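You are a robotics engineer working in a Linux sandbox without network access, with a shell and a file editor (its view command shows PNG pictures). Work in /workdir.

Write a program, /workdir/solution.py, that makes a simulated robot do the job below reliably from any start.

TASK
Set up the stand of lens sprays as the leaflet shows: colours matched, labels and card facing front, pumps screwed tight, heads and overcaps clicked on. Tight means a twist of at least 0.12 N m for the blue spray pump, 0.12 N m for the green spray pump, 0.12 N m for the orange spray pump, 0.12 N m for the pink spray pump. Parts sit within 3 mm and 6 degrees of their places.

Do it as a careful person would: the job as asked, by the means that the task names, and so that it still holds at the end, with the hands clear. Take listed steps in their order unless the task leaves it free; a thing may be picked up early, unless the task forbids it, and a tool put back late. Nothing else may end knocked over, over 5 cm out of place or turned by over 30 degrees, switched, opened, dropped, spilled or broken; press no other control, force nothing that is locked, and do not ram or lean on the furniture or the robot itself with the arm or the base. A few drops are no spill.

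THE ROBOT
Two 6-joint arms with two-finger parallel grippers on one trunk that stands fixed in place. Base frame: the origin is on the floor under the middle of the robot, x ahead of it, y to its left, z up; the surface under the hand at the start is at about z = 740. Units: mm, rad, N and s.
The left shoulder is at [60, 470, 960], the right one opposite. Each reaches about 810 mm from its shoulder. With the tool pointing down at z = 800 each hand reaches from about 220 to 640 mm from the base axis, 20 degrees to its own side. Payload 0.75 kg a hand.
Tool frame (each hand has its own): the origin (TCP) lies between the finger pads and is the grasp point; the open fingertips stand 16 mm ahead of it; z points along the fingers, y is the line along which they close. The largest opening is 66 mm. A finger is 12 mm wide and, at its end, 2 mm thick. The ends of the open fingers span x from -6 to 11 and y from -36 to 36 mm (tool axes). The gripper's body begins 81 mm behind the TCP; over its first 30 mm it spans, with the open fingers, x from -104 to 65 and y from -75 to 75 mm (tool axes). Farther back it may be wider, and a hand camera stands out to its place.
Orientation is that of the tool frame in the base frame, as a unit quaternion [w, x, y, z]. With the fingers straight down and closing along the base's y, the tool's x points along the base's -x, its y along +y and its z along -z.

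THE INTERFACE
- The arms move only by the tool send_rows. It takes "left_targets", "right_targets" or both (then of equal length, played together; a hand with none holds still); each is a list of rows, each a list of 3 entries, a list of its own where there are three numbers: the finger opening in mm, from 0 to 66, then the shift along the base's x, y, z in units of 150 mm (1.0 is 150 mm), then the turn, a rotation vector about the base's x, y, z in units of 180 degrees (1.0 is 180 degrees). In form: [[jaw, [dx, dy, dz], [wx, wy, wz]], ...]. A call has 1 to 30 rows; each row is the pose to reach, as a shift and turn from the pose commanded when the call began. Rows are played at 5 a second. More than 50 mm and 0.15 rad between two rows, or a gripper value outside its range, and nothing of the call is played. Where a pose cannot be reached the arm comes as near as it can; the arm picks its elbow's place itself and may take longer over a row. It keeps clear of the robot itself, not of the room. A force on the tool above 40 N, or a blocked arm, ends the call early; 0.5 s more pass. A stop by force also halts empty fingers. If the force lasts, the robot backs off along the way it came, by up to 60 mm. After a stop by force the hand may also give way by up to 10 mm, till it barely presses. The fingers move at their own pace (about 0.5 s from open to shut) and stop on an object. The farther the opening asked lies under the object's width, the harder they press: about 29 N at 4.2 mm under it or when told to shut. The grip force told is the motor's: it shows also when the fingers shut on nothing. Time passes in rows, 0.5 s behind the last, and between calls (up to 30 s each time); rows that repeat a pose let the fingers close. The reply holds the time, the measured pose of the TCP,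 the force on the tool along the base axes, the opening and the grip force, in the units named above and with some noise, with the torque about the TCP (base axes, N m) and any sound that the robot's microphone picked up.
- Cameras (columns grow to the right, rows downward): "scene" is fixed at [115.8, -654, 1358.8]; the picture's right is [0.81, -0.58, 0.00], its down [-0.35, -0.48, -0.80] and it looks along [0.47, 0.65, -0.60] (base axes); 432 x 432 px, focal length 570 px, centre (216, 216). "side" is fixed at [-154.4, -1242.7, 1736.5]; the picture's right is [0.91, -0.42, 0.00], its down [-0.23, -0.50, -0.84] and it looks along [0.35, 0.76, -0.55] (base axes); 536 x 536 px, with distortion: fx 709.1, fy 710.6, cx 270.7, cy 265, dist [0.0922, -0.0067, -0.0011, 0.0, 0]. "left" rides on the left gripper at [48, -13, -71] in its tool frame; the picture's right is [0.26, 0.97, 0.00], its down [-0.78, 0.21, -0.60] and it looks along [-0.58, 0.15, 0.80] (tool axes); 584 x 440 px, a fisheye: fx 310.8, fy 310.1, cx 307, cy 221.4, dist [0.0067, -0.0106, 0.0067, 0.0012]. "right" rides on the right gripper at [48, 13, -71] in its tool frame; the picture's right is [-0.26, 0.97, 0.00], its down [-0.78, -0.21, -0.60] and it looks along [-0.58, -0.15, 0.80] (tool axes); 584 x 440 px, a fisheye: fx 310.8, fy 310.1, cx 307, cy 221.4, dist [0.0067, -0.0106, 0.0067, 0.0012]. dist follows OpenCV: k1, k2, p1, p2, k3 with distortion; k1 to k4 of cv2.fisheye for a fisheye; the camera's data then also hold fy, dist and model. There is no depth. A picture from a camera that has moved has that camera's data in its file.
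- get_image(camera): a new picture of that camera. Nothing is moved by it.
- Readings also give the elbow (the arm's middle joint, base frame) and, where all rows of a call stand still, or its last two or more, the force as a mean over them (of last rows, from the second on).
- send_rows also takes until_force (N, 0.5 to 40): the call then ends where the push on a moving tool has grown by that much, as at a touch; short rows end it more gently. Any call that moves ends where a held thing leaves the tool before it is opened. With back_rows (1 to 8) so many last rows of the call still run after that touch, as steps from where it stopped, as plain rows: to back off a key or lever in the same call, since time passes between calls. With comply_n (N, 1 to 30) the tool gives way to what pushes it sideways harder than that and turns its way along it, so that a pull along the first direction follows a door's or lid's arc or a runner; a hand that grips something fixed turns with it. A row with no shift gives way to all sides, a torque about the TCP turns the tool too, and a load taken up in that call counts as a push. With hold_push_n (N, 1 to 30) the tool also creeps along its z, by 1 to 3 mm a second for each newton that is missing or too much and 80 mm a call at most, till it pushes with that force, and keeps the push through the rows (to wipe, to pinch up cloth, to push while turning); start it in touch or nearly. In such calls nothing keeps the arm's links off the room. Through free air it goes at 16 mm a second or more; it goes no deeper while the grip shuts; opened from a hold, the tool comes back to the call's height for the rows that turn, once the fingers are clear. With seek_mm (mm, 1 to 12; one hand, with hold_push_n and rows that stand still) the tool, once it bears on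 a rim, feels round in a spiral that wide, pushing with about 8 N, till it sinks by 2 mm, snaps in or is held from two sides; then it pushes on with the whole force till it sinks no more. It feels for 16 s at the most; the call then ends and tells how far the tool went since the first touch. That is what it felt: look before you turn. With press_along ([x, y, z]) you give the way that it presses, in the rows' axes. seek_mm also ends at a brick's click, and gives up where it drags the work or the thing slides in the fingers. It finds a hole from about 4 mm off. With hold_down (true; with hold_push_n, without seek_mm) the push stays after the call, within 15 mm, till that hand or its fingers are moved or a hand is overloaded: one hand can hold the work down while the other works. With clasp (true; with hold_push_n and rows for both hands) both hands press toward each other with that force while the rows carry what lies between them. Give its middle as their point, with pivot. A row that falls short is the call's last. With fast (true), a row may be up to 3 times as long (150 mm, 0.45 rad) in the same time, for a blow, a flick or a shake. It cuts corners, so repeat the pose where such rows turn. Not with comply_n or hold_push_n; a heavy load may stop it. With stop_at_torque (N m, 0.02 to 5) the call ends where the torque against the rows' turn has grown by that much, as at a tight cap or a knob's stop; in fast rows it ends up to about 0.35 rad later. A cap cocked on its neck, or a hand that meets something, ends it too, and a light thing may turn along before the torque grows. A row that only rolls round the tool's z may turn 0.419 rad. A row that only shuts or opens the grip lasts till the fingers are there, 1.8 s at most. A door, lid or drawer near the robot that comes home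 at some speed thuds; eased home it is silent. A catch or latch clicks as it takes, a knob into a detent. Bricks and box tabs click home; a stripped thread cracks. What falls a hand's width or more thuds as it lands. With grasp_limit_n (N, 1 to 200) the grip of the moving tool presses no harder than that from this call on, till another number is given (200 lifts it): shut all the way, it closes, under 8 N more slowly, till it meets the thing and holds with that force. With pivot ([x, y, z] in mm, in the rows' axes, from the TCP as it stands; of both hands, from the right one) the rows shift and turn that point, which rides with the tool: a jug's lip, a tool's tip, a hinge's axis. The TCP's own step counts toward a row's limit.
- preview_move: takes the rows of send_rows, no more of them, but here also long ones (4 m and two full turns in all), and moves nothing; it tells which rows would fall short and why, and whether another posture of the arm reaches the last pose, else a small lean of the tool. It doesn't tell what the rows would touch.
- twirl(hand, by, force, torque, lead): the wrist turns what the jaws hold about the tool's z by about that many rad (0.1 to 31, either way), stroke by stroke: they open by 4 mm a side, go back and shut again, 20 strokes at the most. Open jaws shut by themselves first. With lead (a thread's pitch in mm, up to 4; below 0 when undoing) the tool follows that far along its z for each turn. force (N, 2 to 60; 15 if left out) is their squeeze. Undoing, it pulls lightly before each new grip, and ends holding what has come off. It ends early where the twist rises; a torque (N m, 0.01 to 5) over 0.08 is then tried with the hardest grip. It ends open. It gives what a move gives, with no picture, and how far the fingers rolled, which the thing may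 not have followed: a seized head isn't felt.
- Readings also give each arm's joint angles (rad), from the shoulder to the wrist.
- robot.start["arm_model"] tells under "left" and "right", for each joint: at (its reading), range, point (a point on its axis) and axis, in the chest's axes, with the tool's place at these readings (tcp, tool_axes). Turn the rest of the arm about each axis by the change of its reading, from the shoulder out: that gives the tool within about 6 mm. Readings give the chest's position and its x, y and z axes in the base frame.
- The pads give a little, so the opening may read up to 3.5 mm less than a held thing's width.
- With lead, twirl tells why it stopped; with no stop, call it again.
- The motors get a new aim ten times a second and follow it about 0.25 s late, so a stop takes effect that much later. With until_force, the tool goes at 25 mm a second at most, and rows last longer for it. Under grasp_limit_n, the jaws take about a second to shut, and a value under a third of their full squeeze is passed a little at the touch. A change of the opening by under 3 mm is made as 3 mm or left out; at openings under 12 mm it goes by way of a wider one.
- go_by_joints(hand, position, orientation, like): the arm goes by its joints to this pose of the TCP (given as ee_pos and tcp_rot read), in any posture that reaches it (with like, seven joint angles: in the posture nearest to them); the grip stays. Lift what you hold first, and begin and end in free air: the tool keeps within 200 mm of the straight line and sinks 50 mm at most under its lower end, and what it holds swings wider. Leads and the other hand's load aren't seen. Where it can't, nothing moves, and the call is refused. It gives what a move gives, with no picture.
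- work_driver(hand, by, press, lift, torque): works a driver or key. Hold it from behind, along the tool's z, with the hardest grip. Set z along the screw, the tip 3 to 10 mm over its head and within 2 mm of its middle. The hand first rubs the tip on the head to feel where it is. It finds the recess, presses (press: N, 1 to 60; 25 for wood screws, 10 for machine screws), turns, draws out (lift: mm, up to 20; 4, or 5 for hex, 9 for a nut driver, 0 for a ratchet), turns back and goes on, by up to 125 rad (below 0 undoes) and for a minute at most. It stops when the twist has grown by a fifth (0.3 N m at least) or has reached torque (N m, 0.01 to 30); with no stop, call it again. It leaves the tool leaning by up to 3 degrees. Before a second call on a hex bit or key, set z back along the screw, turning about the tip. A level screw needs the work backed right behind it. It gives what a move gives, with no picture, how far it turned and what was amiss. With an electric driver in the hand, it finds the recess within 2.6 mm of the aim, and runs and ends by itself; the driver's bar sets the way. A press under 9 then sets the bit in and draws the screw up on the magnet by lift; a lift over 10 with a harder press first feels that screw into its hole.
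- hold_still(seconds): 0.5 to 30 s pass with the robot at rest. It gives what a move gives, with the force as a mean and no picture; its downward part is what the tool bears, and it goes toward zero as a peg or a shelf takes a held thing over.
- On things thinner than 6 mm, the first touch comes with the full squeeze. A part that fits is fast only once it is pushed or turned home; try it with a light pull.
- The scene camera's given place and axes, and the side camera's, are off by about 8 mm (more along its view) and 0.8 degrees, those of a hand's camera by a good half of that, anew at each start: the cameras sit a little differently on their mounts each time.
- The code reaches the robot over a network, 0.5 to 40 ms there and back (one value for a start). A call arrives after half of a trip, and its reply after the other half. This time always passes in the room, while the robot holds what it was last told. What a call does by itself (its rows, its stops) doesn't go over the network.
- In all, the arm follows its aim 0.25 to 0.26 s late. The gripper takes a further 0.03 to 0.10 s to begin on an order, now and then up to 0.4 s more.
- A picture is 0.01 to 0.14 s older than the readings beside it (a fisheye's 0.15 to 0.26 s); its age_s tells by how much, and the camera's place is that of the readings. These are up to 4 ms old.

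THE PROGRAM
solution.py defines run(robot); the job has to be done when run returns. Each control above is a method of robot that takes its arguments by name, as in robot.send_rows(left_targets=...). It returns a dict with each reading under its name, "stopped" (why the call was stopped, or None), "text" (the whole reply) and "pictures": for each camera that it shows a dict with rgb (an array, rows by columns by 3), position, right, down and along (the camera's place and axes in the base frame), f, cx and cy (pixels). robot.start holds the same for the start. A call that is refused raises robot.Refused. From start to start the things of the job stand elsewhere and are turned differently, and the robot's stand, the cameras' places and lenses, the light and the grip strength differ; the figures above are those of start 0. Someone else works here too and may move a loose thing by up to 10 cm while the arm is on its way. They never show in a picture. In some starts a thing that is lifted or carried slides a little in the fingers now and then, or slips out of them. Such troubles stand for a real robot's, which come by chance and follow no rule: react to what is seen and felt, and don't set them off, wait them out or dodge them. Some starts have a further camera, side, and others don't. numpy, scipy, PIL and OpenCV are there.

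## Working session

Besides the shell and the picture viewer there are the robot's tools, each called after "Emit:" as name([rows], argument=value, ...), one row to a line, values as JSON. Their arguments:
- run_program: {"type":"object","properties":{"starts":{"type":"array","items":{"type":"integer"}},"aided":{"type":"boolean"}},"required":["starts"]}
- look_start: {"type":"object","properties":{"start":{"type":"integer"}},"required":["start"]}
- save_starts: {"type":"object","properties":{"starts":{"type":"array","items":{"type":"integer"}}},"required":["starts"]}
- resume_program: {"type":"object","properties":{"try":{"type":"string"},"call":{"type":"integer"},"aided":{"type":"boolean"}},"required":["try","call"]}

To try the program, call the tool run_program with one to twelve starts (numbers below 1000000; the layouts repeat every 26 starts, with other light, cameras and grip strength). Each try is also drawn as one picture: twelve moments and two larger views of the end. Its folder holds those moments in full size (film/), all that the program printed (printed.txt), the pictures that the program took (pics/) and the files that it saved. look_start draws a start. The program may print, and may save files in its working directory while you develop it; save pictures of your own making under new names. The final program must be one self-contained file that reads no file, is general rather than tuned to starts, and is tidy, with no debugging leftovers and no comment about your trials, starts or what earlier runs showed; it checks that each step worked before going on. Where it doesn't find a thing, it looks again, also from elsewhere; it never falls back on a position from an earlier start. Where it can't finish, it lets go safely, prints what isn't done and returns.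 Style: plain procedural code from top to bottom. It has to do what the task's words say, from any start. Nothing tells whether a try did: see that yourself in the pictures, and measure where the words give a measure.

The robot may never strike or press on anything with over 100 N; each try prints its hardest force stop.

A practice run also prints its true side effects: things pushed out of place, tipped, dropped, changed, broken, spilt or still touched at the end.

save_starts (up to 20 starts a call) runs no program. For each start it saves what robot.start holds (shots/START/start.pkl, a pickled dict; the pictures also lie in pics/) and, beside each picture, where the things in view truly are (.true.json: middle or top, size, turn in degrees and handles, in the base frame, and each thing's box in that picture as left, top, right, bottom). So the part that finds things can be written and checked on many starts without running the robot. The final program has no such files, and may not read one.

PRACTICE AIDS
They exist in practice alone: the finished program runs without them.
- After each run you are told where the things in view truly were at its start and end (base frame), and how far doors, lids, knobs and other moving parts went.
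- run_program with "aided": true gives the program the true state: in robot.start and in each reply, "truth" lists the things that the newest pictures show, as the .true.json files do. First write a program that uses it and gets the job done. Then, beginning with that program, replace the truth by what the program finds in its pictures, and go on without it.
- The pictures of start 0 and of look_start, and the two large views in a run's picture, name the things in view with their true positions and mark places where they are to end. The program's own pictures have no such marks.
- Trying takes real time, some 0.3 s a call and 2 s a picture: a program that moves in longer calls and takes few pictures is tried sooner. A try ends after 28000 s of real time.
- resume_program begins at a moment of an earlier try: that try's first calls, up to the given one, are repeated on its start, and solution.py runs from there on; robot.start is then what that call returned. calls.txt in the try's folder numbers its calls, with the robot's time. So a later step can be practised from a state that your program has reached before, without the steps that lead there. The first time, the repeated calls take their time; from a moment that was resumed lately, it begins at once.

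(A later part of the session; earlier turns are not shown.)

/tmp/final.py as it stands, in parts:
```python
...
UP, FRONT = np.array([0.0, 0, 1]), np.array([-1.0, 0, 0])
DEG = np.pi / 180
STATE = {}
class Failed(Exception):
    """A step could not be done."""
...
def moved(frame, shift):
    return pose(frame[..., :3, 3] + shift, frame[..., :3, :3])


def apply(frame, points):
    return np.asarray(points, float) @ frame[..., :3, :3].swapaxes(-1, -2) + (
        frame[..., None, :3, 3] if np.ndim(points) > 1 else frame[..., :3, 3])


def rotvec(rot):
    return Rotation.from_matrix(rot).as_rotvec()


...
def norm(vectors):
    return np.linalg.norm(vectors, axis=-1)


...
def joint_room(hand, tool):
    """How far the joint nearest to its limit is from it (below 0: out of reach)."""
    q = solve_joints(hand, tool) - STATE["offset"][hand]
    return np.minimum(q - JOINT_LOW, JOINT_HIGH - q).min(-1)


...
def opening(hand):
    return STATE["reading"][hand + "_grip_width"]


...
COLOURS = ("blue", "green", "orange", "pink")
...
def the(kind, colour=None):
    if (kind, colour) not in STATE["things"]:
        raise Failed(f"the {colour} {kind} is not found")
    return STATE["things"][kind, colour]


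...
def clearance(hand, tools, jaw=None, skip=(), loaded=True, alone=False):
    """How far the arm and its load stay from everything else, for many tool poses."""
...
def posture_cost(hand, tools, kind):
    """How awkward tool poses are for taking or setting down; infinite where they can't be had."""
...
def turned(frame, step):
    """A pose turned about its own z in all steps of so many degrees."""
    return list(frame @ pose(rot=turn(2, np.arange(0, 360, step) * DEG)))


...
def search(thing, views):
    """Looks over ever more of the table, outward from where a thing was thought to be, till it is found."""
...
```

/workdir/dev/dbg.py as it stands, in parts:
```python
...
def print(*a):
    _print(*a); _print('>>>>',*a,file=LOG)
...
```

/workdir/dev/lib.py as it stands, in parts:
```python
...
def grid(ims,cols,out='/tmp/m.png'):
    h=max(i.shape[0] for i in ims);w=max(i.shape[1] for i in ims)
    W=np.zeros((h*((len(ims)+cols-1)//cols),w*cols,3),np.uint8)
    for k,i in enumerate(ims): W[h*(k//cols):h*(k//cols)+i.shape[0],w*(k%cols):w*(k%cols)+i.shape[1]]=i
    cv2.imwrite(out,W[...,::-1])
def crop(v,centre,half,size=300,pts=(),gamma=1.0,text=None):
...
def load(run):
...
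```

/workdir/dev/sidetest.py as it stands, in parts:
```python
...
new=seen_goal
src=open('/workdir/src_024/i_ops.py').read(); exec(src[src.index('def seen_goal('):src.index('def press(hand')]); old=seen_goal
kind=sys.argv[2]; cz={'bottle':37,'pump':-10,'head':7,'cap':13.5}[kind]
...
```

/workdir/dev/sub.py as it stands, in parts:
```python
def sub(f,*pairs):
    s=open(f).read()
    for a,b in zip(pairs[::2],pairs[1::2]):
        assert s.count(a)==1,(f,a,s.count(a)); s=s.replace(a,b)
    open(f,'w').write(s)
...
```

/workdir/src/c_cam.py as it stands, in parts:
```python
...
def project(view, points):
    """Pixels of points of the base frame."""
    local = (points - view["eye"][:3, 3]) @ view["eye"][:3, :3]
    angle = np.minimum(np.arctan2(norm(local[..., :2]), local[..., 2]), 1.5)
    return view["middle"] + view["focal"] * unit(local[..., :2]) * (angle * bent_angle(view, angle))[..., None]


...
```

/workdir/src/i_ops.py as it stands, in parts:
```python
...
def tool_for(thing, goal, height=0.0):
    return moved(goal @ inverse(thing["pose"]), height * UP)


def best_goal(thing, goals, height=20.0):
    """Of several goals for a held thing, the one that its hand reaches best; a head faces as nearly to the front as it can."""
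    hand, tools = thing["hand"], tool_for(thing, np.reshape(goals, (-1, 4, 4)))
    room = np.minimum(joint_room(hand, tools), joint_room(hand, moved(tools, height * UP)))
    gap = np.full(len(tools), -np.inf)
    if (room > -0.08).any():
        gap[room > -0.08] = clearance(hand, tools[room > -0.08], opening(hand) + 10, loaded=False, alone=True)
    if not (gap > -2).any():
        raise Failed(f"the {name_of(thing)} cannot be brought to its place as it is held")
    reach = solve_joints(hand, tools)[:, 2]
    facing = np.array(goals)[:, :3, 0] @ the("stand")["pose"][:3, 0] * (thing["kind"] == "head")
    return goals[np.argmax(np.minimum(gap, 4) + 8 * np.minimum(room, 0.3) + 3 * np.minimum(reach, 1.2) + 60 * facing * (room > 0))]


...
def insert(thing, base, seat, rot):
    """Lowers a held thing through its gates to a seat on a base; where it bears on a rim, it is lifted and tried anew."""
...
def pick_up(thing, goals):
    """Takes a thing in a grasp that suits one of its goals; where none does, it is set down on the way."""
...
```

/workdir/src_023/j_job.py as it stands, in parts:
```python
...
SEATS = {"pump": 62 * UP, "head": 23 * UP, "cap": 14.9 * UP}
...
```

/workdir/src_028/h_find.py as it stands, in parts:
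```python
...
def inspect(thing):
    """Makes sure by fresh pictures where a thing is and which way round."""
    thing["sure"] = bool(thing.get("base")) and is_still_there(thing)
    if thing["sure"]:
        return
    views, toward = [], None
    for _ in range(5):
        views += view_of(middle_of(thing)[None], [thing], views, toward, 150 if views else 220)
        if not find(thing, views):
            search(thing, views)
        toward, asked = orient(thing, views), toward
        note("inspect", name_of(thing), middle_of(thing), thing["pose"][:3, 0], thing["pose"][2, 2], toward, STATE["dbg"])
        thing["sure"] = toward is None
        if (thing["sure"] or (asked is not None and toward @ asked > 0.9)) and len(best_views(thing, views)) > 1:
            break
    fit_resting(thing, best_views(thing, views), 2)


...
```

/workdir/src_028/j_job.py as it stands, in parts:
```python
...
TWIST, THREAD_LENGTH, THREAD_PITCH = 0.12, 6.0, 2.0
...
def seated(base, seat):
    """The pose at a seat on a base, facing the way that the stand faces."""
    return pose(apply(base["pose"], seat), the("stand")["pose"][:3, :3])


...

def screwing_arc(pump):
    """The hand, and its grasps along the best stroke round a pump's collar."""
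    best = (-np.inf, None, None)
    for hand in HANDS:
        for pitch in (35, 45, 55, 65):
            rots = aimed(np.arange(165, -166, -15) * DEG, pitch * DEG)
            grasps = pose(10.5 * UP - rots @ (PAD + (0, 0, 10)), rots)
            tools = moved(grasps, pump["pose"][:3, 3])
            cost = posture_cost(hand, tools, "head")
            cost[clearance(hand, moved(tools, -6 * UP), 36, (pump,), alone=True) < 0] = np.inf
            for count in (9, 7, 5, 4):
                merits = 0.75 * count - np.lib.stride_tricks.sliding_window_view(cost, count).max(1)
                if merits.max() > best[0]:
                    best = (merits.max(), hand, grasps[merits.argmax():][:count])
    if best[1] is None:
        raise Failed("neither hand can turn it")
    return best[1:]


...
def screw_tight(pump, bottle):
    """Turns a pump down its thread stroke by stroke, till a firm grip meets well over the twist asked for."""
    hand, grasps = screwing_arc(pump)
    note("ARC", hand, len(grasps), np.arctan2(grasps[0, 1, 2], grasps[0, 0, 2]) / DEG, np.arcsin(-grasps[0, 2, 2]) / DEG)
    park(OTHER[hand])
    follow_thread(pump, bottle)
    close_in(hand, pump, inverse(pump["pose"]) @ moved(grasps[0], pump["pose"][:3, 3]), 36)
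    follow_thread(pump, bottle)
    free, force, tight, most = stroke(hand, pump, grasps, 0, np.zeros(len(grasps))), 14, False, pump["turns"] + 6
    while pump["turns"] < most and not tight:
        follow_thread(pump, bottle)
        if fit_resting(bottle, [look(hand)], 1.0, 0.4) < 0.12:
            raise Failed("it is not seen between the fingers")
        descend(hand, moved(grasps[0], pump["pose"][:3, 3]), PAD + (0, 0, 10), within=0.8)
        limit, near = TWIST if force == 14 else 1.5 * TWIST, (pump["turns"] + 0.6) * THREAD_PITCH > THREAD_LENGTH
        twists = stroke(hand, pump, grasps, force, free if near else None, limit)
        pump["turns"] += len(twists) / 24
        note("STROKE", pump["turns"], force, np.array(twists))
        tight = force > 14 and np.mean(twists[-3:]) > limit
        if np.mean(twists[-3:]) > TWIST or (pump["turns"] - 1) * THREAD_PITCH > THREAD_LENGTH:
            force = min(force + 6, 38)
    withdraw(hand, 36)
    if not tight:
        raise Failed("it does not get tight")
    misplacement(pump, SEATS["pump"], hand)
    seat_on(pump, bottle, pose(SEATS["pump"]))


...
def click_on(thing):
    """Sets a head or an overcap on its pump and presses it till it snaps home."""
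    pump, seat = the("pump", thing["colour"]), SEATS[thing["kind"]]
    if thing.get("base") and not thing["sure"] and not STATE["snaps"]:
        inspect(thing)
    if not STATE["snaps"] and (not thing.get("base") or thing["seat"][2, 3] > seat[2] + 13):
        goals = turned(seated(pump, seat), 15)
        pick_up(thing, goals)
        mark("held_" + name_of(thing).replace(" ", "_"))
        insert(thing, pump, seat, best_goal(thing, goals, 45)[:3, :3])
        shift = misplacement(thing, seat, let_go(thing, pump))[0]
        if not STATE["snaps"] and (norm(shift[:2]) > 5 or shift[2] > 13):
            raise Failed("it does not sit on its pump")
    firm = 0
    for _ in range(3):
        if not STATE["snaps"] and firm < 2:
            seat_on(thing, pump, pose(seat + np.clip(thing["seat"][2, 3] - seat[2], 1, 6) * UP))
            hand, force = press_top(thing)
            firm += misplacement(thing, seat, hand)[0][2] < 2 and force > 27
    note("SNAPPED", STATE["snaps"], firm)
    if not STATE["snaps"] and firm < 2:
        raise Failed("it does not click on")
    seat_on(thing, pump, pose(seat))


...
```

```bash
cd /workdir && cp -r src src_031 && cat src/f_plan.py; sed -n '/^def put/,$p' src/d_shape.py; cat dev/drop.py; cat dev/sub.py
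```

```text
# ---------------------------------------------------------------- keeping clear

def hand_balls(hand, jaw):
    """Points with radii that fill a hand, in its tool frame."""
    balls = []
    for side in (-1, 1):
        for z in (16, 10, 3, -5, -13, -20, -28, -36):
            x0, x1, y0, y1 = (np.interp(-z, -FINGER[:, 0], FINGER[:, k]) for k in range(1, 5))
            balls += [[x, side * (jaw / 2 + y), z, 0] for x in (x0, (x0 + x1) / 2, x1) for y in (y0, y1)]
        balls += [[x, side * (jaw / 2 + 17), z, 12] for x in (-15, 14) for z in (-48, -66)]
    balls += [[x, y, -95, 16] for x in (-14, 10) for y in np.linspace(-61, 61, 7)]
    balls += [[-4, 0, -125, 35], [-4, 0, -165, 36], [0, 0, -205, 42], [-78, 0, -120, 31], [-45, 0, -122, 16],
              [53, 13 * SIDE[hand], -77, 14], [36, 13 * SIDE[hand], -86, 9]]
    balls = np.array(balls, float)
    return balls + np.outer(0.03 * np.maximum(-balls[:, 2], 0), (0, 0, 0, 1)) + (0, PAD[1], 0, 0)


def arm_balls(hand, q):
    """Places along the forearm, for one or many sets of joint angles."""
    places = linkage(hand, q)[1]
    return places[..., 3:4, :] + np.linspace(0.18, 1, 6)[:, None] * (places[..., 2:3, :] - places[..., 3:4, :])


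def outer_points(thing):
    """Points that cover a thing, in its own frame."""
    points = np.vstack([part["edges"][:, 0] for part in SHAPES[thing["kind"]]])
    return points[np.unique((points / 7).round(), axis=0, return_index=True)[1]]


def load_of(hand):
    return next((thing for thing in STATE["things"].values() if thing.get("hand") == hand), None)


def gaps(points, radii, skip=(), far=40.0):
    """The distance of balls from the nearest thing, up to a limit."""
    gap = np.full(points.shape[:-1], far)
    flat, radii = points.reshape(-1, 3), np.broadcast_to(radii, gap.shape).ravel()
    for thing in STATE["things"].values():
        if among(thing, skip):
            continue
        frame, parts = place_of(thing), SHAPES[thing["kind"]]
        for part in parts[:1] if thing["kind"] in ("card", "stand", "holder") else parts:
            corners = apply(frame, part["corners"])
            near = np.nonzero(np.abs(flat[:, 2] - corners[:, 2].mean()) < np.ptp(corners[:, 2]) / 2 + far + radii)[0]
            near = near[(np.abs(flat[near] - corners.mean(0)).T < np.ptp(corners, axis=0)[:, None] / 2 + far + radii[near]).all(0)]
            planes = part["planes"] @ inverse(frame)
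            depth = (flat[near] @ planes[:, :3].T + planes[:, 3]).max(1) - radii[near]
            gap.ravel()[near] = np.minimum(gap.ravel()[near], depth)
    return gap


def clearance(hand, tools, jaw=None, skip=(), loaded=True, alone=False):
    """How far the arm and its load stay from everything else, for many tool poses."""
    balls, load = hand_balls(hand, opening(hand) if jaw is None else jaw), load_of(hand)
    if load and loaded:
        balls = np.vstack([balls, np.pad(apply(load["pose"], outer_points(load)), ((0, 0), (0, 1)))])
    points = np.concatenate([apply(tools, balls[:, :3]), arm_balls(hand, solve_joints(hand, tools))], 1)
    radii = np.r_[balls[:, 3], np.full(6, 42.0)]
    gap = gaps(points, radii, tuple(skip) + (load,))
    gap = np.minimum(gap, np.maximum(points[..., 0] - 185, points[..., 2] - 870) - radii).min(1)
    if not alone:
        other = OTHER[hand]
        coarse = np.array([[0, 0, -10, 25 + opening(other) / 4], [0, 0, -50, 35 + opening(other) / 4], [0, -45, -92, 42],
                           [0, 45, -92, 42], [45, 0, -80, 28], [-75, 0, -120, 38], [0, 0, -150, 45], [0, 0, -205, 45]])
        centres = np.vstack([apply(tool_pose(other), coarse[:, :3]), arm_balls(other, joints(other))])
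        for centre, radius in zip(centres, np.r_[coarse[:, 3], np.full(6, 45.0)]):
            gap = np.minimum(gap, (norm(points - centre) - radii).min(1) - radius - 10)
    return gap


def ways_out(hand, q):
    """First steps from joint angles into the open: none, upward ones, and those that gain the most room."""
    tool, around = forward(hand, q), unit(lattice(*[[-1, 0, 1]] * 3))
    back = unit((shoulder(hand) - tool[:3, 3]) * (1, 1, 0))
    room = sum(clearance(hand, moved(tool, far * around)) for far in (20, 40, 70)) + 4 * around @ (UP + back)
    room[joint_room(hand, moved(tool, 65 * around)) < 0] = -np.inf
    best, second = 65 * around[np.argsort(-room)[:2]]
    ways = [[45 * UP], [100 * UP + 10 * back], [170 * UP + 50 * back], [70 * UP + 120 * back],
            [best], [second], [best, best + 90 * UP + 50 * back]]
    return [[]] + [list(solve_joints(hand, moved(tool, way))) for way in ways if joint_room(hand, moved(tool, way)).min() > 0]


def route(hand, goal):
    """Joint angles of a clear way to a tool pose, or None."""
    begin, end = joints(hand), solve_joints(hand, goal)
    firsts, lasts = ways_out(hand, begin), ways_out(hand, end)
    ways = [first + last[::-1] + [end] for first in firsts for last in lasts]
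    chance = np.random.default_rng(0)
    for _ in range(40):
        via = (begin + end) / 2 + chance.normal((0, -0.35, 0.2, 0, 0, 0), (0.3, 0.25, 0.3, 0.1, 0.4, 0.3))
        if joint_room(hand, forward(hand, via)) > 0:
            ways.append(firsts[chance.integers(len(firsts))] + [via] + lasts[chance.integers(len(lasts))][::-1] + [end])
    levers, narrow = np.array([600, 600, 450, 150, 200, 100]), None
    for way in sorted(ways, key=lambda way: norm(np.diff([begin] + way, axis=0) * levers).sum()):
        path = np.vstack([[begin]] + [np.linspace(a, b, int(norm((b - a) * levers) / 14) + 2)[1:]
                                      for a, b in zip([begin] + way, way)])
        gap = clearance(hand, forward(hand, path))
        gone = np.r_[0, np.cumsum(norm(np.diff(path, axis=0) * levers))]
        wide, enough = ((gap + 2 >= np.minimum(np.minimum(gap[0] + growth * gone, gap[-1] + growth * (gone[-1] - gone)), room)).all()
                        for growth, room in ((0.1, 22), (0.02, 14)))
        if wide:
            return way
        narrow = narrow or (way if enough else None)
    return narrow


def travel(hand, goal, jaw=None, pace=34.0):
    way = route(hand, goal)
    if way is None:
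        raise Failed(f"the {hand} arm finds no clear way")
    for q in way[:-1]:
        drive(hand, [q], pace=pace)
    drive(hand, way[-1:], jaw=jaw, pace=pace, rest=1)
    if STATE["known"][hand]:
        learn_bias(hand)
    else:
        resume(hand)


def park(hand):
    goal = pose((300, -430 * SIDE[hand], 1010), aimed(0, 75 * DEG))
    if load_of(hand):
        goal = pose((390, -340 * SIDE[hand], 1060), tool_pose(hand)[:3, :3])
    if norm(tool_pose(hand)[:3, 3] - goal[:3, 3]) > 30:
        travel(hand, goal)


def watch(hand, points, things=(), earlier=(), toward=None, away=150, sinking=0.0):
    """A list of one picture of points on things from a new direction, or of none; the other hand keeps room for sinking."""
    headings, pitches, aways, slants = (grid.ravel() for grid in np.meshgrid(
        np.arange(-180, 180, 12) * DEG, np.arange(30, 116, 12) * DEG, (115, 150, 200, 270), (0.25, 0.45)))
    rots, middle, lens = aimed(headings, pitches), np.mean(points, 0), STATE["lens"][hand]
    sights = np.c_[-np.sin(slants), np.full(len(slants), -0.1 * SIDE[hand]), np.cos(slants)]
    tools = pose(middle - (rots @ (lens["mount"][:3, 3] + aways[:, None] * sights)[..., None])[..., 0], rots)
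    eyes = tools @ lens["mount"]
    backs = unit(eyes[:, :3, 3] - middle)
    cost = 0.6 * norm((solve_joints(hand, tools) - joints(hand)) * (2, 2, 2, 0.6, 0.6, 0.4)) + np.abs(aways - away) / 35
    for view in earlier:
        cost += 20 * np.maximum(np.abs(backs @ unit(view["eye"][:3, 3] - middle)) - 0.45, 0) ** 2
    if toward is not None:
        cost += 8 * (1 - backs @ unit(np.asarray(toward, float)))
    order = np.argsort(cost)
    order = order[(joint_room(hand, tools[order]) > 0.06) & (tools[order, 2, 3] > MAT_TOP + 100)]
    for part in np.array_split(order, len(order) // 150 + 1):
        part = part[clearance(hand, tools[part]) > 16]
        if len(part) and sinking:
            part = part[clearance(hand, moved(tools[part], sinking * UP)) > 10]
        for k in part:
            view = dict(lens, eye=eyes[k], hands={h: (tools[k] if h == hand else tool_pose(h), opening(h)) for h in HANDS})
            if in_picture(view, project(view, points), 25).all() and in_sight(view, points, things).all() and route(hand, tools[k]):
                travel(hand, tools[k])
                return [look(hand)]
    return []
def put(thing, frame):
    """Gives a thing a new pose; its riders go along."""
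    change = frame @ inverse(thing["pose"])
    for rider in riders(thing):
        rider["pose"] = change @ rider["pose"]
    thing["pose"] = frame


def seat_on(thing, base, seat):
    """Has a thing sit on a base, at a pose in the base's frame."""
    put(thing, base["pose"] @ seat)
    thing.update(base=base, seat=seat)


def paint_of(thing, part):
    return thing["colour"] if part["paint"] == "own" else part["paint"]


def crossing(part, frame, eye, points, grow):
    """Where lines from an eye (0) through points (1) enter a solid; infinite if they miss it."""
    back = inverse(frame)
    start, way = apply(back, eye), (points - eye) @ back[:3, :3].T
    if norm(np.cross(part["middle"] - start, unit(way))).min() > part["radius"] + grow:
        return np.full(len(points), np.inf)
    gap, speed = part["planes"] @ np.append(start, 1) - grow, way @ part["planes"][:, :3].T + 1e-9
    enter = np.where(speed < 0, -gap / speed, 0).max(1)
    return np.where(enter < np.where(speed > 0, -gap / speed, np.inf).min(1), enter, np.inf)


def among(item, items):
    return any(item is other for other in items)


def in_sight(view, points, things=(), part=None, paint=None):
    """Which points neither fingers nor things hide; the given things, or this part of them, don't count.

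    With a paint, things of that paint also hide the points that lie before them.
    """
    eye, clear = view["eye"][:3, 3], np.ones(len(points), bool)
    if not len(points):
        return clear
    reached = 1 - 1.5 / norm(points - eye)
    for tool, jaw in view["hands"].values():
        for side, pieces in FINGERS.items():
            for piece in pieces:
                clear &= crossing(piece, tool @ pose((0, side * jaw / 2, 0)), eye, points, 1.0) > 1
    for other in STATE["things"].values():
        for piece in SHAPES[other["kind"]] if other["kind"] != "mat" else ():
            if piece["paint"] == "shade":
                continue
            if not among(other, things) or (part is not None and piece is not part):
                alike = paint is not None and paint_of(other, piece) == paint
                enter = crossing(piece, place_of(other, view), eye, points, 3.0 if alike else 0.4)
                clear &= np.isinf(enter) if alike else enter > reached
    return clear

STOP='cap'; MOST=14; DROPPED=set(); RNG=[]
def ONLY(parts):
    RNG.append(np.random.default_rng(int(abs(STATE['offset']['left'][0])*1e7)))
    cs=[c for c in COLOURS if not is_behind_card(parts['bottle',c])]
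    return [cs[RNG[0].integers(len(cs))]]
_travel=travel
def travel(hand, goal, jaw=None, pace=34.0):
    load=load_of(hand)
    if load and load['kind'] not in DROPPED and load['kind']!='card':
        way=route(hand,goal)
        if way is not None:
            DROPPED.add(load['kind'])
            path=np.vstack([np.linspace(a,b,int(norm(forward(hand,a)[:3,3]-forward(hand,b)[:3,3])/25)+2)[1:] for a,b in zip([joints(hand)]+way,way)])
            n=max(int(len(path)*RNG[0].uniform(0.1,0.8)),1)
            drive(hand,path[:n],pace=pace)
            set_jaw(hand,opening(hand)+7); note('DROP',name_of(load),middle_of(load))
            set_jaw(hand,0); set_jaw(hand,0); resume(hand,OTHER[hand])
            raise Failed('dropped')
    return _travel(hand,goal,jaw,pace)
def sub(f,*pairs):
    s=open(f).read()
    for a,b in zip(pairs[::2],pairs[1::2]):
        assert s.count(a)==1,(f,a,s.count(a)); s=s.replace(a,b)
    open(f,'w').write(s)
def cut(f,a,b,new=''):
    s=open(f).read(); i=s.index(a); j=s.index(b,i) if b else len(s); open(f,'w').write(s[:i]+new+s[j:])
```

```bash
cd /workdir/src && python3 - <<'E'
exec(open('/workdir/dev/sub.py').read())
sub('j_job.py',
'''def screwing_arc(pump):''','''def screwing_arc(pump, bottle):''',
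'''            tools = moved(grasps, pump["pose"][:3, 3])
            cost = posture_cost(hand, tools, "head")
            cost[clearance(hand, moved(tools, -6 * UP), 36, (pump,), alone=True) < 0] = np.inf
''','''            tools = moved(grasps, apply(bottle["pose"], SEATS["pump"]))
            cost = posture_cost(hand, moved(tools, THREAD_LENGTH * UP), "head")
            cost[clearance(hand, tools, 36, (pump,), alone=True) < 0] = np.inf
''',
'''hand, grasps = screwing_arc(pump)''','''hand, grasps = screwing_arc(pump, bottle)''',
'''        goals = turned(seated(pump, seat), 15)
        pick_up(thing, goals)
''','''        pick_up(thing, turned(seated(pump, seat), 15))
''',
'''best_goal(thing, goals, 45)[:3, :3])''','''best_goal(thing, turned(seated(pump, seat), 5), 45)[:3, :3])''')
sub('i_ops.py',
'''    facing = np.array(goals)[:, :3, 0] @ the("stand")["pose"][:3, 0] * (thing["kind"] == "head")
    return goals[np.argmax(np.minimum(gap, 4) + 8 * np.minimum(room, 0.3) + 3 * np.minimum(reach, 1.2) + 60 * facing * (room > 0))]
''','''    astray = np.where((room > 0) & (gap > 0), norm(np.array(goals)[:, :3, 0] - the("stand")["pose"][:3, 0]), 2)
    merit = np.minimum(gap, 4) + 8 * np.minimum(room, 0.3) + 3 * np.minimum(reach, 1.2)
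    return goals[np.argmax(merit - 40 * astray * (thing["kind"] == "head"))]
''')
sub('h_find.py',
'''    if thing["sure"]:
        return
    views, toward''','''    if thing["sure"]:
        STATE["things"][thing["kind"], thing["colour"]] = thing
        return
    views, toward''')
E
cd /workdir && cat > /tmp/t1.py <<'E'
exec(open('/workdir/dev/lib.py').read())
for d in sorted(sum([glob.glob(f'/workdir/runs/{r}_*') for r in sys.argv[1:]],[])):
    run=d.split('/')[-1]; M=pickle.load(open(d+'/marks.pkl','rb')); o=[]
    for c in COLOURS:
        if 'screw_'+c not in M: continue
        STATE.update(M['screw_'+c][1]); p,b=the('pump',c),the('bottle',c)
        h,g=screwing_arc(p,b); t=moved(g,apply(b['pose'],SEATS['pump']))
        o.append('%s%d p%2.0f gap%.1f z%.1f'%(h[0],len(g),np.arcsin(-g[0,2,2])/DEG,clearance(h,t,36,(p,),alone=True).min(),(p['pose']-b['pose'])[2,3]-62))
    for c in COLOURS:
        if f'held_{c}_head' not in M: continue
        STATE.update(M[f'held_{c}_head'][1]); t=the('head',c); 
        try: g=best_goal(t,turned(seated(the('pump',c),SEATS['head']),5),45)
        except Failed: o.append('fail'); continue
        tool=tool_for(t,g); o.append('y%3.0f gap%.1f r%.2f'%(rotvec(g[:3,:3]@the('stand')['pose'][:3,:3].T)[2]/DEG,clearance(t['hand'],tool[None],opening(t['hand'])+10,loaded=False,alone=True)[0],joint_room(t['hand'],tool)))
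    print(run[9:],' | '.join(o))
E
python3 /tmp/t1.py 028 029
```

```text
104 l9 p65 gap3.0 z5.7 | l9 p55 gap2.8 z6.0 | r7 p55 gap2.8 z6.2 | r9 p65 gap3.0 z5.6 | y  0 gap4.2 r0.54 | y  0 gap4.7 r0.33 | y  0 gap5.3 r0.34 | y  0 gap4.9 r0.45
106 l9 p65 gap3.0 z5.8 | l9 p65 gap3.0 z6.0 | r9 p55 gap2.8 z5.4 | r9 p65 gap3.0 z6.0 | y  0 gap4.6 r0.59 | y  0 gap5.1 r0.24 | y  0 gap4.6 r0.37 | y  0 gap5.9 r0.56
108 l9 p65 gap3.0 z5.6 | l9 p65 gap3.0 z6.1 | l9 p65 gap3.0 z6.1 | r9 p65 gap3.0 z6.2 | y  0 gap5.5 r0.38 | y  0 gap5.1 r0.55 | y  0 gap4.9 r0.23 | y  0 gap6.2 r0.42
109 l9 p65 gap3.0 z5.4 | r9 p55 gap2.8 z6.0 | r9 p65 gap3.0 z5.4 | r9 p65 gap3.0 z6.0 | y  0 gap4.3 r0.27 | y  0 gap6.0 r0.43 | y  0 gap6.2 r0.44 | y  0 gap6.9 r0.52
112 l9 p65 gap3.0 z5.3 | l9 p65 gap3.0 z5.9 | r9 p55 gap2.8 z5.9 | r9 p65 gap3.0 z6.0 | y  0 gap5.0 r0.55 | y  0 gap4.8 r0.21 | y  0 gap5.1 r0.35 | y  0 gap6.7 r0.53
113 
116 l7 p55 gap2.8 z6.2 | r9 p55 gap2.8 z7.9 | r9 p65 gap3.0 z6.2 | r9 p65 gap3.0 z8.0 | y  0 gap5.0 r0.23 | y  0 gap6.6 r0.43 | y  0 gap4.8 r0.47 | y  0 gap6.4 r0.52
119 l5 p45 gap2.8 z6.2 | r5 p55 gap2.8 z6.0 | r7 p55 gap2.8 z8.7 | r9 p65 gap3.0 z6.0 | y  0 gap4.5 r0.26 | y  0 gap5.0 r0.38 | y  0 gap4.4 r0.33 | y  0 gap6.0 r0.53
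122 l9 p55 gap2.8 z5.8 | r7 p55 gap2.8 z6.0 | r9 p55 gap2.8 z6.0 | r9 p65 gap3.0 z5.8 | y  0 gap5.5 r0.32 | y  0 gap7.1 r0.25 | y  0 gap5.4 r0.39 | y  0 gap5.9 r0.54
123 l5 p55 gap2.8 z6.2 | r5 p45 gap2.8 z5.8 | r7 p45 gap2.8 z6.1 | r7 p55 gap2.8 z6.0 | y  0 gap6.5 r0.42 | y  0 gap5.8 r0.18 | y  0 gap5.2 r0.26 | y  0 gap6.2 r0.39
125 l9 p55 gap2.8 z5.5 | r9 p65 gap3.0 z7.0 | r9 p65 gap3.0 z6.5 | r9 p65 gap3.0 z6.1 | y  0 gap4.4 r0.40 | y  0 gap4.8 r0.41 | y  0 gap6.4 r0.32 | y  0 gap6.2 r0.64
127 l9 p65 gap3.0 z6.1 | r9 p55 gap2.8 z7.2 | r9 p65 gap3.0 z5.7 | r9 p65 gap3.0 z6.2 | y  0 gap5.7 r0.52 | y  0 gap4.1 r0.38 | y  0 gap5.4 r0.45 | y  0 gap6.8 r0.51
131 l9 p65 gap3.0 z6.3 | r9 p55 gap2.8 z5.7 | r9 p65 gap3.0 z6.0 | r9 p65 gap3.0 z5.7 | y  0 gap6.1 r0.52 | y  0 gap6.3 r0.24 | y  0 gap5.8 r0.45 | y  0 gap5.5 r0.52
133 l9 p65 gap3.0 z5.7 | l9 p55 gap2.8 z6.1 | r9 p65 gap3.0 z5.3 | r9 p65 gap3.0 z6.3 | y  0 gap6.0 r0.52 | y  0 gap5.8 r0.40 | y  0 gap5.7 r0.43 | y  0 gap5.9 r0.50
136 l5 p55 gap2.8 z5.9 | r5 p45 gap2.8 z6.0 | r7 p55 gap2.8 z5.5 | r9 p55 gap2.8 z5.9 | y 15 gap5.6 r0.11 | y  0 gap6.0 r0.25 | y  0 gap6.8 r0.32 | y  0 gap3.7 r0.44
137 l9 p65 gap3.0 z5.9 | l9 p55 gap2.8 z5.9 | r7 p55 gap2.8 z6.1 | r9 p55 gap2.8 z5.7 | y  0 gap5.5 r0.55 | y  0 gap4.6 r0.35 | y  0 gap5.3 r0.28 | y  0 gap6.2 r0.44
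139 l9 p65 gap3.0 z6.0 | l9 p65 gap3.0 z6.1 | r9 p55 gap2.8 z5.8 | r9 p65 gap3.0 z6.1 | y  0 gap5.2 r0.16 | y  0 gap5.0 r0.21 | y  0 gap6.0 r0.38 | y  0 gap5.7 r0.54
140 l9 p65 gap3.0 z5.4 | r9 p55 gap2.8 z5.7 | r9 p65 gap3.0 z5.2 | r9 p65 gap3.0 z5.9 | y  0 gap5.8 r0.51 | y  0 gap6.6 r0.44 | y  0 gap4.4 r0.44 | y  0 gap6.1 r0.47
141 l9 p65 gap3.0 z5.8 | l9 p65 gap3.0 z5.9 | l9 p65 gap3.0 z5.8 | r9 p55 gap2.8 z5.8 | y  0 gap6.6 r0.45 | y  0 gap6.0 r0.60 | y  0 gap5.2 r0.29 | y  0 gap5.8 r0.37
143 l9 p65 gap3.0 z5.7 | l9 p65 gap3.0 z5.9 | l9 p55 gap2.8 z5.8 | r9 p55 gap2.8 z5.8 | y  0 gap6.8 r0.47 | y  0 gap6.0 r0.59 | y  0 gap5.2 r0.29 | y  0 gap6.7 r0.40
144 l5 p55 gap2.8 z5.7 | r5 p45 gap2.8 z6.1 | r7 p55 gap2.8 z5.8 | r9 p55 gap2.8 z6.1 | y  0 gap6.6 r0.43 | y  0 gap4.3 r0.23 | y  0 gap5.0 r0.41 | y  0 gap5.1 r0.45
146 l9 p65 gap3.0 z5.8 | l9 p65 gap3.0 z5.7 | l9 p65 gap3.0 z5.9 | r9 p55 gap2.8 z5.8 | y  0 gap4.5 r0.42 | y  0 gap4.0 r0.26 | y  0 gap4.4 r0.29 | y  0 gap7.1 r0.37
150 l9 p65 gap3.0 z9.4 | l9 p55 gap2.8 z6.1 | l7 p55 gap2.8 z6.2 | r7 p55 gap2.8 z6.4 | y  0 gap5.0 r0.54 | y  0 gap6.6 r0.49 | y  0 gap7.5 r0.16 | y  0 gap6.5 r0.38
152 l9 p65 gap3.0 z5.5 | l9 p65 gap3.0 z5.9 | r9 p55 gap2.8 z5.5 | r9 p65 gap3.0 z5.9 | y  0 gap4.9 r0.23 | y  0 gap4.0 r0.22 | y  0 gap5.0 r0.39 | y  0 gap6.3 r0.55
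```

```bash
cd /workdir/src && python3 - <<'E'
exec(open('/workdir/dev/sub.py').read())
sub('j_job.py',
'''        insert(thing, pump, seat, best_goal(thing, turned(seated(pump, seat), 5), 45)[:3, :3])
''','''        rot = best_goal(thing, turned(seated(pump, seat), 3), 45)[:3, :3]
        if thing["kind"] == "head" and norm(rot[:, 0] - the("stand")["pose"][:3, 0]) > 4 * DEG and not thing.get("retaken"):
            thing.update(ready=False, retaken=True)
            raise Failed("it cannot face the front as it is held")
        insert(thing, pump, seat, rot)
''')
E
cd /workdir; for s in 2 9 10 24 6 13 25 8; do echo "== $s"; grep -E "DROP|>>>>|inspect" runs/030_start$s/log.txt | cut -c1-150 | awk '!/>>>>/||!seen[$0]++' | head -14; done
```

```text
== 2
  26 DROP green bottle [353.6   39.09 836.04]
>>>> green bottle: dropped
  29 inspect green bottle [310.57   7.16 765.87] [-0.  0.  1.] -0.0 [-0.59  0.81 -0.  ] ((0.0), (0.0))
  30 inspect green bottle [310.94   7.22 766.17] [-0.  0.  1.] -0.0 [ 0.59 -0.81  0.  ] ((0.0), (-0.07951138217180596))
  31 inspect green bottle [310.86   7.16 766.49] [-0.  0.  1.] 0.0 [ 0.59 -0.81  0.  ] ((0.0), (-0.0811351773794546))
  38 inspect green bottle [335.17  -5.63 766.24] [-0. -0.  1.] 0.0 [-0.  1.  0.] ((0.0), (0.0))
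  39 inspect green bottle [335.05  -5.88 766.68] [-0. -0.  1.] 0.0 None ((0.0), (-1.0263525915476877))
  70 DROP green pump [456.13   2.95 999.28]
>>>> green pump: dropped
  72 inspect green pump [492.54  30.62 794.95] [-0. -0.  1.] 0.0 None [array([0.83, 0.24, 0.83, 0.39]), array([0.58, 0.09, 0.74, 0.42])]
  77 inspect green pump [492.76  30.44 795.03] [-0. -0.  1.] 0.0 None [array([0.85, 0.24, 0.87, 0.42]), array([-0.05,  0.06,  0.  ,  0.17])]
>>>> green pump: no way is found to move the green pump
  80 inspect green pump [491.5   30.77 795.24] [0. 0. 1.] -0.0 None [array([0.8 , 0.26, 0.74, 0.35]), array([0.8 , 0.26, 0.74, 0.35])]
  84 inspect green pump [491.49  31.75 795.66] [0. 0. 1.] -0.0 None [array([0.88, 0.26, 0.85, 0.38]), array([0.84, 0.22, 0.83, 0.36])]
== 9
  26 DROP blue bottle [301.47 211.12 864.9 ]
>>>> blue bottle: dropped
  28 inspect blue bottle [293.35 144.75 765.44] [-0. -0.  1.] -0.0 [-1.   -0.01 -0.  ] ((0.0), (0.0))
  29 inspect blue bottle [293.66 144.43 765.22] [-0.  0.  1.] 0.0 [1.   0.01 0.  ] ((0.0), (0.0))
  30 inspect blue bottle [293.12 144.47 765.98] [-1.   -0.01  0.  ] 0.0 None ((1.7204768093749996), (0.0))
  49 DROP blue pump [498.6   22.74 911.7 ]
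>>>> blue pump: dropped
  51 inspect blue pump [575.85  41.36 762.31] [-0. -0.  1.] 0.0 None [array([0.96, 0.36, 0.8 , 0.35]), array([0.59, 0.16, 0.7 , 0.45])]
  52 inspect blue pump [576.05  41.24 762.21] [-0. -0.  1.] 0.0 None [array([0.82, 0.28, 0.75, 0.35]), array([0.61, 0.14, 0.68, 0.35])]
>>>> blue pump: no way is found to move the blue pump
  55 inspect blue pump [576.56  41.07 762.36] [0. 0. 1.] -0.0 None [array([0.87, 0.32, 0.76, 0.36]), array([0.45, 0.08, 0.56, 0.32])]
  58 inspect blue pump [577.34  41.08 761.94] [0. 0. 1.] -0.0 None [array([0.87, 0.31, 0.77, 0.35]), array([0.11, 0.  , 0.11, 0.  ])]
  61 inspect blue pump [576.34  40.8  762.07] [0. 0. 1.] -0.0 None [array([0.84, 0.3 , 0.76, 0.37]), array([0.38, 0.04, 0.61, 0.44])]
  64 inspect blue pump [576.37  41.17 763.07] [0. 0. 1.] -0.0 None [array([0.79, 0.28, 0.72, 0.35]), array([0.45, 0.06, 0.58, 0.32])]
== 10
  23 inspect pink bottle [333.14 -93.12 782.02] [0.63 0.77 0.  ] 1.0 [-0.77  0.63 -0.  ] ((0.0), (0.0))
  24 inspect pink bottle [332.42 -92.73 780.45] [ 0.64  0.77 -0.  ] 1.0 [-0.64 -0.77  0.  ] ((0.0), (0.0))
  25 inspect pink bottle [332.29 -92.49 780.8 ] [-0.77  0.64  0.  ] 1.0 [ 0.64  0.77 -0.  ] ((0.0), (0.0))
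  26 inspect pink bottle [332.39 -92.58 781.01] [-0.64 -0.77 -0.  ] 1.0 None ((2.053204697457096), (0.0))
  30 DROP pink bottle [ 365.3  -125.25  829.7 ]
>>>> pink bottle: dropped
  32 inspect pink bottle [ 380.09 -112.71  767.1 ] [ 0. -0.  1.] 0.0 [-0.51  0.86  0.  ] ((0.0), (0.0))
  33 inspect pink bottle [ 380.32 -112.75  767.33] [ 0.51 -0.86 -0.  ] 0.0 None ((2.135555693860649), (0.0))
  58 DROP pink pump [ 491.29 -205.61  888.76]
>>>> pink pump: dropped
  60 inspect pink pump [ 539.59 -197.85  761.42] [-0. -0.  1.] 0.0 None [array([0.87, 0.32, 0.78, 0.38]), array([0.56, 0.05, 0.74, 0.39])]
  61 inspect pink pump [ 538.83 -197.25  762.21] [-0. -0.  1.] 0.0 None [array([0.88, 0.29, 0.82, 0.39]), array([ 0.35, -0.  ,  0.56,  0.35])]
>>>> pink pump: no way is found to move the pink pump
  63 inspect pink pump [ 539.7  -197.84  761.6 ] [-0. -0.  1.] 0.0 None [array([0.95, 0.37, 0.82, 0.39]), array([0.95, 0.37, 0.82, 0.39])]
== 24
  23 inspect green bottle [488.92 229.89 781.86] [ 0.68  0.73 -0.  ] 1.0 [-0.68 -0.73  0.  ] ((0.0), (0.0))
  24 inspect green bottle [492.36 228.17 781.03] [-0.7   0.71 -0.  ] 1.0 [ 0.7  -0.71  0.  ] ((0.0), (0.0))
  25 inspect green bottle [492.55 228.37 780.92] [-0.7   0.72 -0.  ] 1.0 None ((2.587433707040563), (0.0))
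  29 DROP green bottle [475.51 146.99 844.35]
>>>> green bottle: dropped
  32 inspect green bottle [503.62 115.22 798.84] [-0. -0.  1.] 0.0 [0.47 0.88 0.  ] ((0.0), (0.0))
>>>> green bottle: the green bottle is not found
  42 inspect green bottle [494.8  119.31 799.94] [ 0. -0.  1.] -0.0 [-0.57 -0.82 -0.  ] ((0.0), (0.0))
  44 inspect green bottle [494.56 119.43 799.26] [0.56 0.83 0.  ] -0.0 [0.56 0.83 0.  ] ((0.3656184169434065), (0.0))
  55 inspect green bottle [472.39 108.6  813.96] [-0.78  0.62 -0.  ] 1.0 [0.62 0.78 0.  ] ((0.0), (0.0))
  61 inspect green bottle [491.54 116.22 797.43] [ 0. -0.  1.] -0.0 [-0.27 -0.96 -0.  ] ((0.0), (-0.003081037902485549))
  68 inspect green bottle [494.14 119.73 799.61] [ 0. -0.  1.] -0.0 [-0.59 -0.81 -0.  ] ((0.0), (0.0))
  80 inspect green bottle [497.2  119.23 797.13] [ 0.55  0.83 -0.  ] -0.0 [-0.55 -0.83  0.  ] ((0.11172803382370639), (0.0))
  82 inspect green bottle [494.4  119.85 799.68] [ 0.56  0.83 -0.  ] -0.0 [ 0.56  0.83 -0.  ] ((0.7813106955234694), (0.0))
== 6
  26 DROP pink bottle [447.85  56.32 852.39]
>>>> pink bottle: dropped
  28 inspect pink bottle [409.47 110.2  772.77] [ 0. -0.  1.] -0.0 [-0.77 -0.63  0.  ] ((0.0), (0.0))
  31 inspect pink bottle [410.96 108.98 771.2 ] [-0. -0.  1.] -0.0 [0.77 0.63 0.  ] ((0.0), (-0.28742714384909124))
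  33 inspect pink bottle [410.96 108.63 771.44] [0.77 0.63 0.  ] -0.0 None ((2.4483070185934697), (0.0))
  58 DROP pink pump [ 611.29 -190.93  900.36]
>>>> pink pump: dropped
>>>> pink pump: the pink pump is not found
>>>> Not done: blue bottle, green bottle, orange bottle, blue pump, green pump, orange pump, pink pump, blue head, green head, orange head, pink head,
== 13
  23 inspect blue bottle [305.4  285.52 783.14] [ 0.6 -0.8  0. ] 1.0 None ((2.4045471075934035), (0.0))
  24 inspect blue bottle [305.56 284.99 782.66] [ 0.6 -0.8  0. ] 1.0 None ((2.3963448689970215), (0.0))
  28 DROP blue bottle [333.72 273.49 826.11]
>>>> blue bottle: dropped
  30 inspect blue bottle [367.41 301.79 770.46] [-0.  0.  1.] 0.0 [-0.65  0.76 -0.  ] ((0.0), (0.0))
  32 inspect blue bottle [367.61 301.56 770.34] [ 0.64 -0.77  0.  ] 0.0 None ((2.576570097442212), (0.0))
  63 DROP blue pump [492.67  84.05 919.19]
>>>> blue pump: dropped
>>>> blue pump: the blue pump is not found
>>>> Not done: green bottle, orange bottle, pink bottle, blue pump, green pump, orange pump, pink pump, blue head, green head, orange head, pink head,
== 25
  23 inspect blue bottle [448.22  86.43 781.75] [0.15 0.99 0.  ] 1.0 [-0.15 -0.99 -0.  ] ((0.0), (0.0))
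  24 inspect blue bottle [447.72  86.88 781.77] [-1.    0.05 -0.  ] 1.0 None ((0.0), (-1.1821787815883753))
  28 DROP blue bottle [429.88  83.38 814.12]
>>>> blue bottle: dropped
  30 inspect blue bottle [422.74 101.28 781.47] [0.37 0.93 0.  ] 1.0 [-0.37 -0.93 -0.  ] ((0.0), (0.0))
  31 inspect blue bottle [422.26 101.94 782.  ] [-0.93  0.37 -0.  ] 1.0 None ((0.0), (-1.3022885490554366))
  49 DROP blue pump [554.25 -70.66 925.27]
>>>> blue pump: dropped
>>>> blue pump: the blue pump is not found
  95 inspect blue pump [ 554.35 -135.84  792.15] [-0. -0.  1.] -0.0 None [array([0.67, 0.2 , 0.73, 0.44]), array([0.65, 0.14, 0.71, 0.32])]
 122 inspect blue pump [ 556.8  -131.36  793.33] [0. 0. 1.] 0.0 None [array([0.81, 0.21, 0.87, 0.45]), array([0.54, 0.06, 0.74, 0.43])]
>>>> Not done: green bottle, orange bottle, pink bottle, blue pump, green pump, orange pump, pink pump, blue head, green head, orange head, pink head,
== 8
  26 DROP orange bottle [361.04 -73.6  834.32]
>>>> orange bottle: dropped
>>>> orange bottle: the orange bottle is not found
>>>> Not done: blue bottle, green bottle, orange bottle, pink bottle, blue pump, green pump, orange pump, pink pump, blue head, green head, orange hea
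```

```bash
cd /workdir && cat > /tmp/t2.py <<'E'
exec(open('/workdir/dev/lib.py').read())
ims=[]
for s,c,kind,ii in [(2,'green','pump',(71,76)),(9,'blue','pump',(50,51)),(10,'pink','pump',(59,60)),(24,'green','pump',None),(6,'pink','pump',(59,60)),(13,'blue','pump',(64,65)),(25,'blue','pump',(50,51)),(8,'orange','bottle',(27,28)),(24,'green','bottle',(31,41))]:
    V,tr=load(f'030_start{s}')
    if ii is None:
        import re
        k=int(re.search(r'(\d+) DROP \w+ pump',open(f'/workdir/runs/030_start{s}/log.txt').read())[1]); ii=(k+1,k+2)
    for i in ii:
        t=[x for j in range(i,i+4) for x in V[j]['truth'] if x['name'].startswith(c) and x['name'].endswith(kind)][0]
        p=np.array(t['centre']); v=V[i]
        ims.append(crop(v,project(v,p),75*310/norm(p-v['eye'][:3,3]),215,gamma=.8,text=f'{s}:{i}'))
    print(s,t['centre'],t['yaw'],t['tilt'])
grid(ims,6)
E
python3 /tmp/t2.py
```

```text
2 [475.0, 20.0, 793.0] -60.0 90
9 [565.0, 22.0, 761.0] -58.0 90
10 [536.0, -212.0, 761.0] 168.0 90
24 [603.0, -186.0, 761.0] -169.0 90
6 [650.0, -154.0, 774.0] -51.0 126
13 [529.0, 102.0, 774.0] -65.0 126
25 [559.0, -116.0, 805.0] 14.0 125
8 [392.0, -48.0, 777.0] -76.0 71
24 [500.0, 117.0, 799.0] 135.0 105
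```

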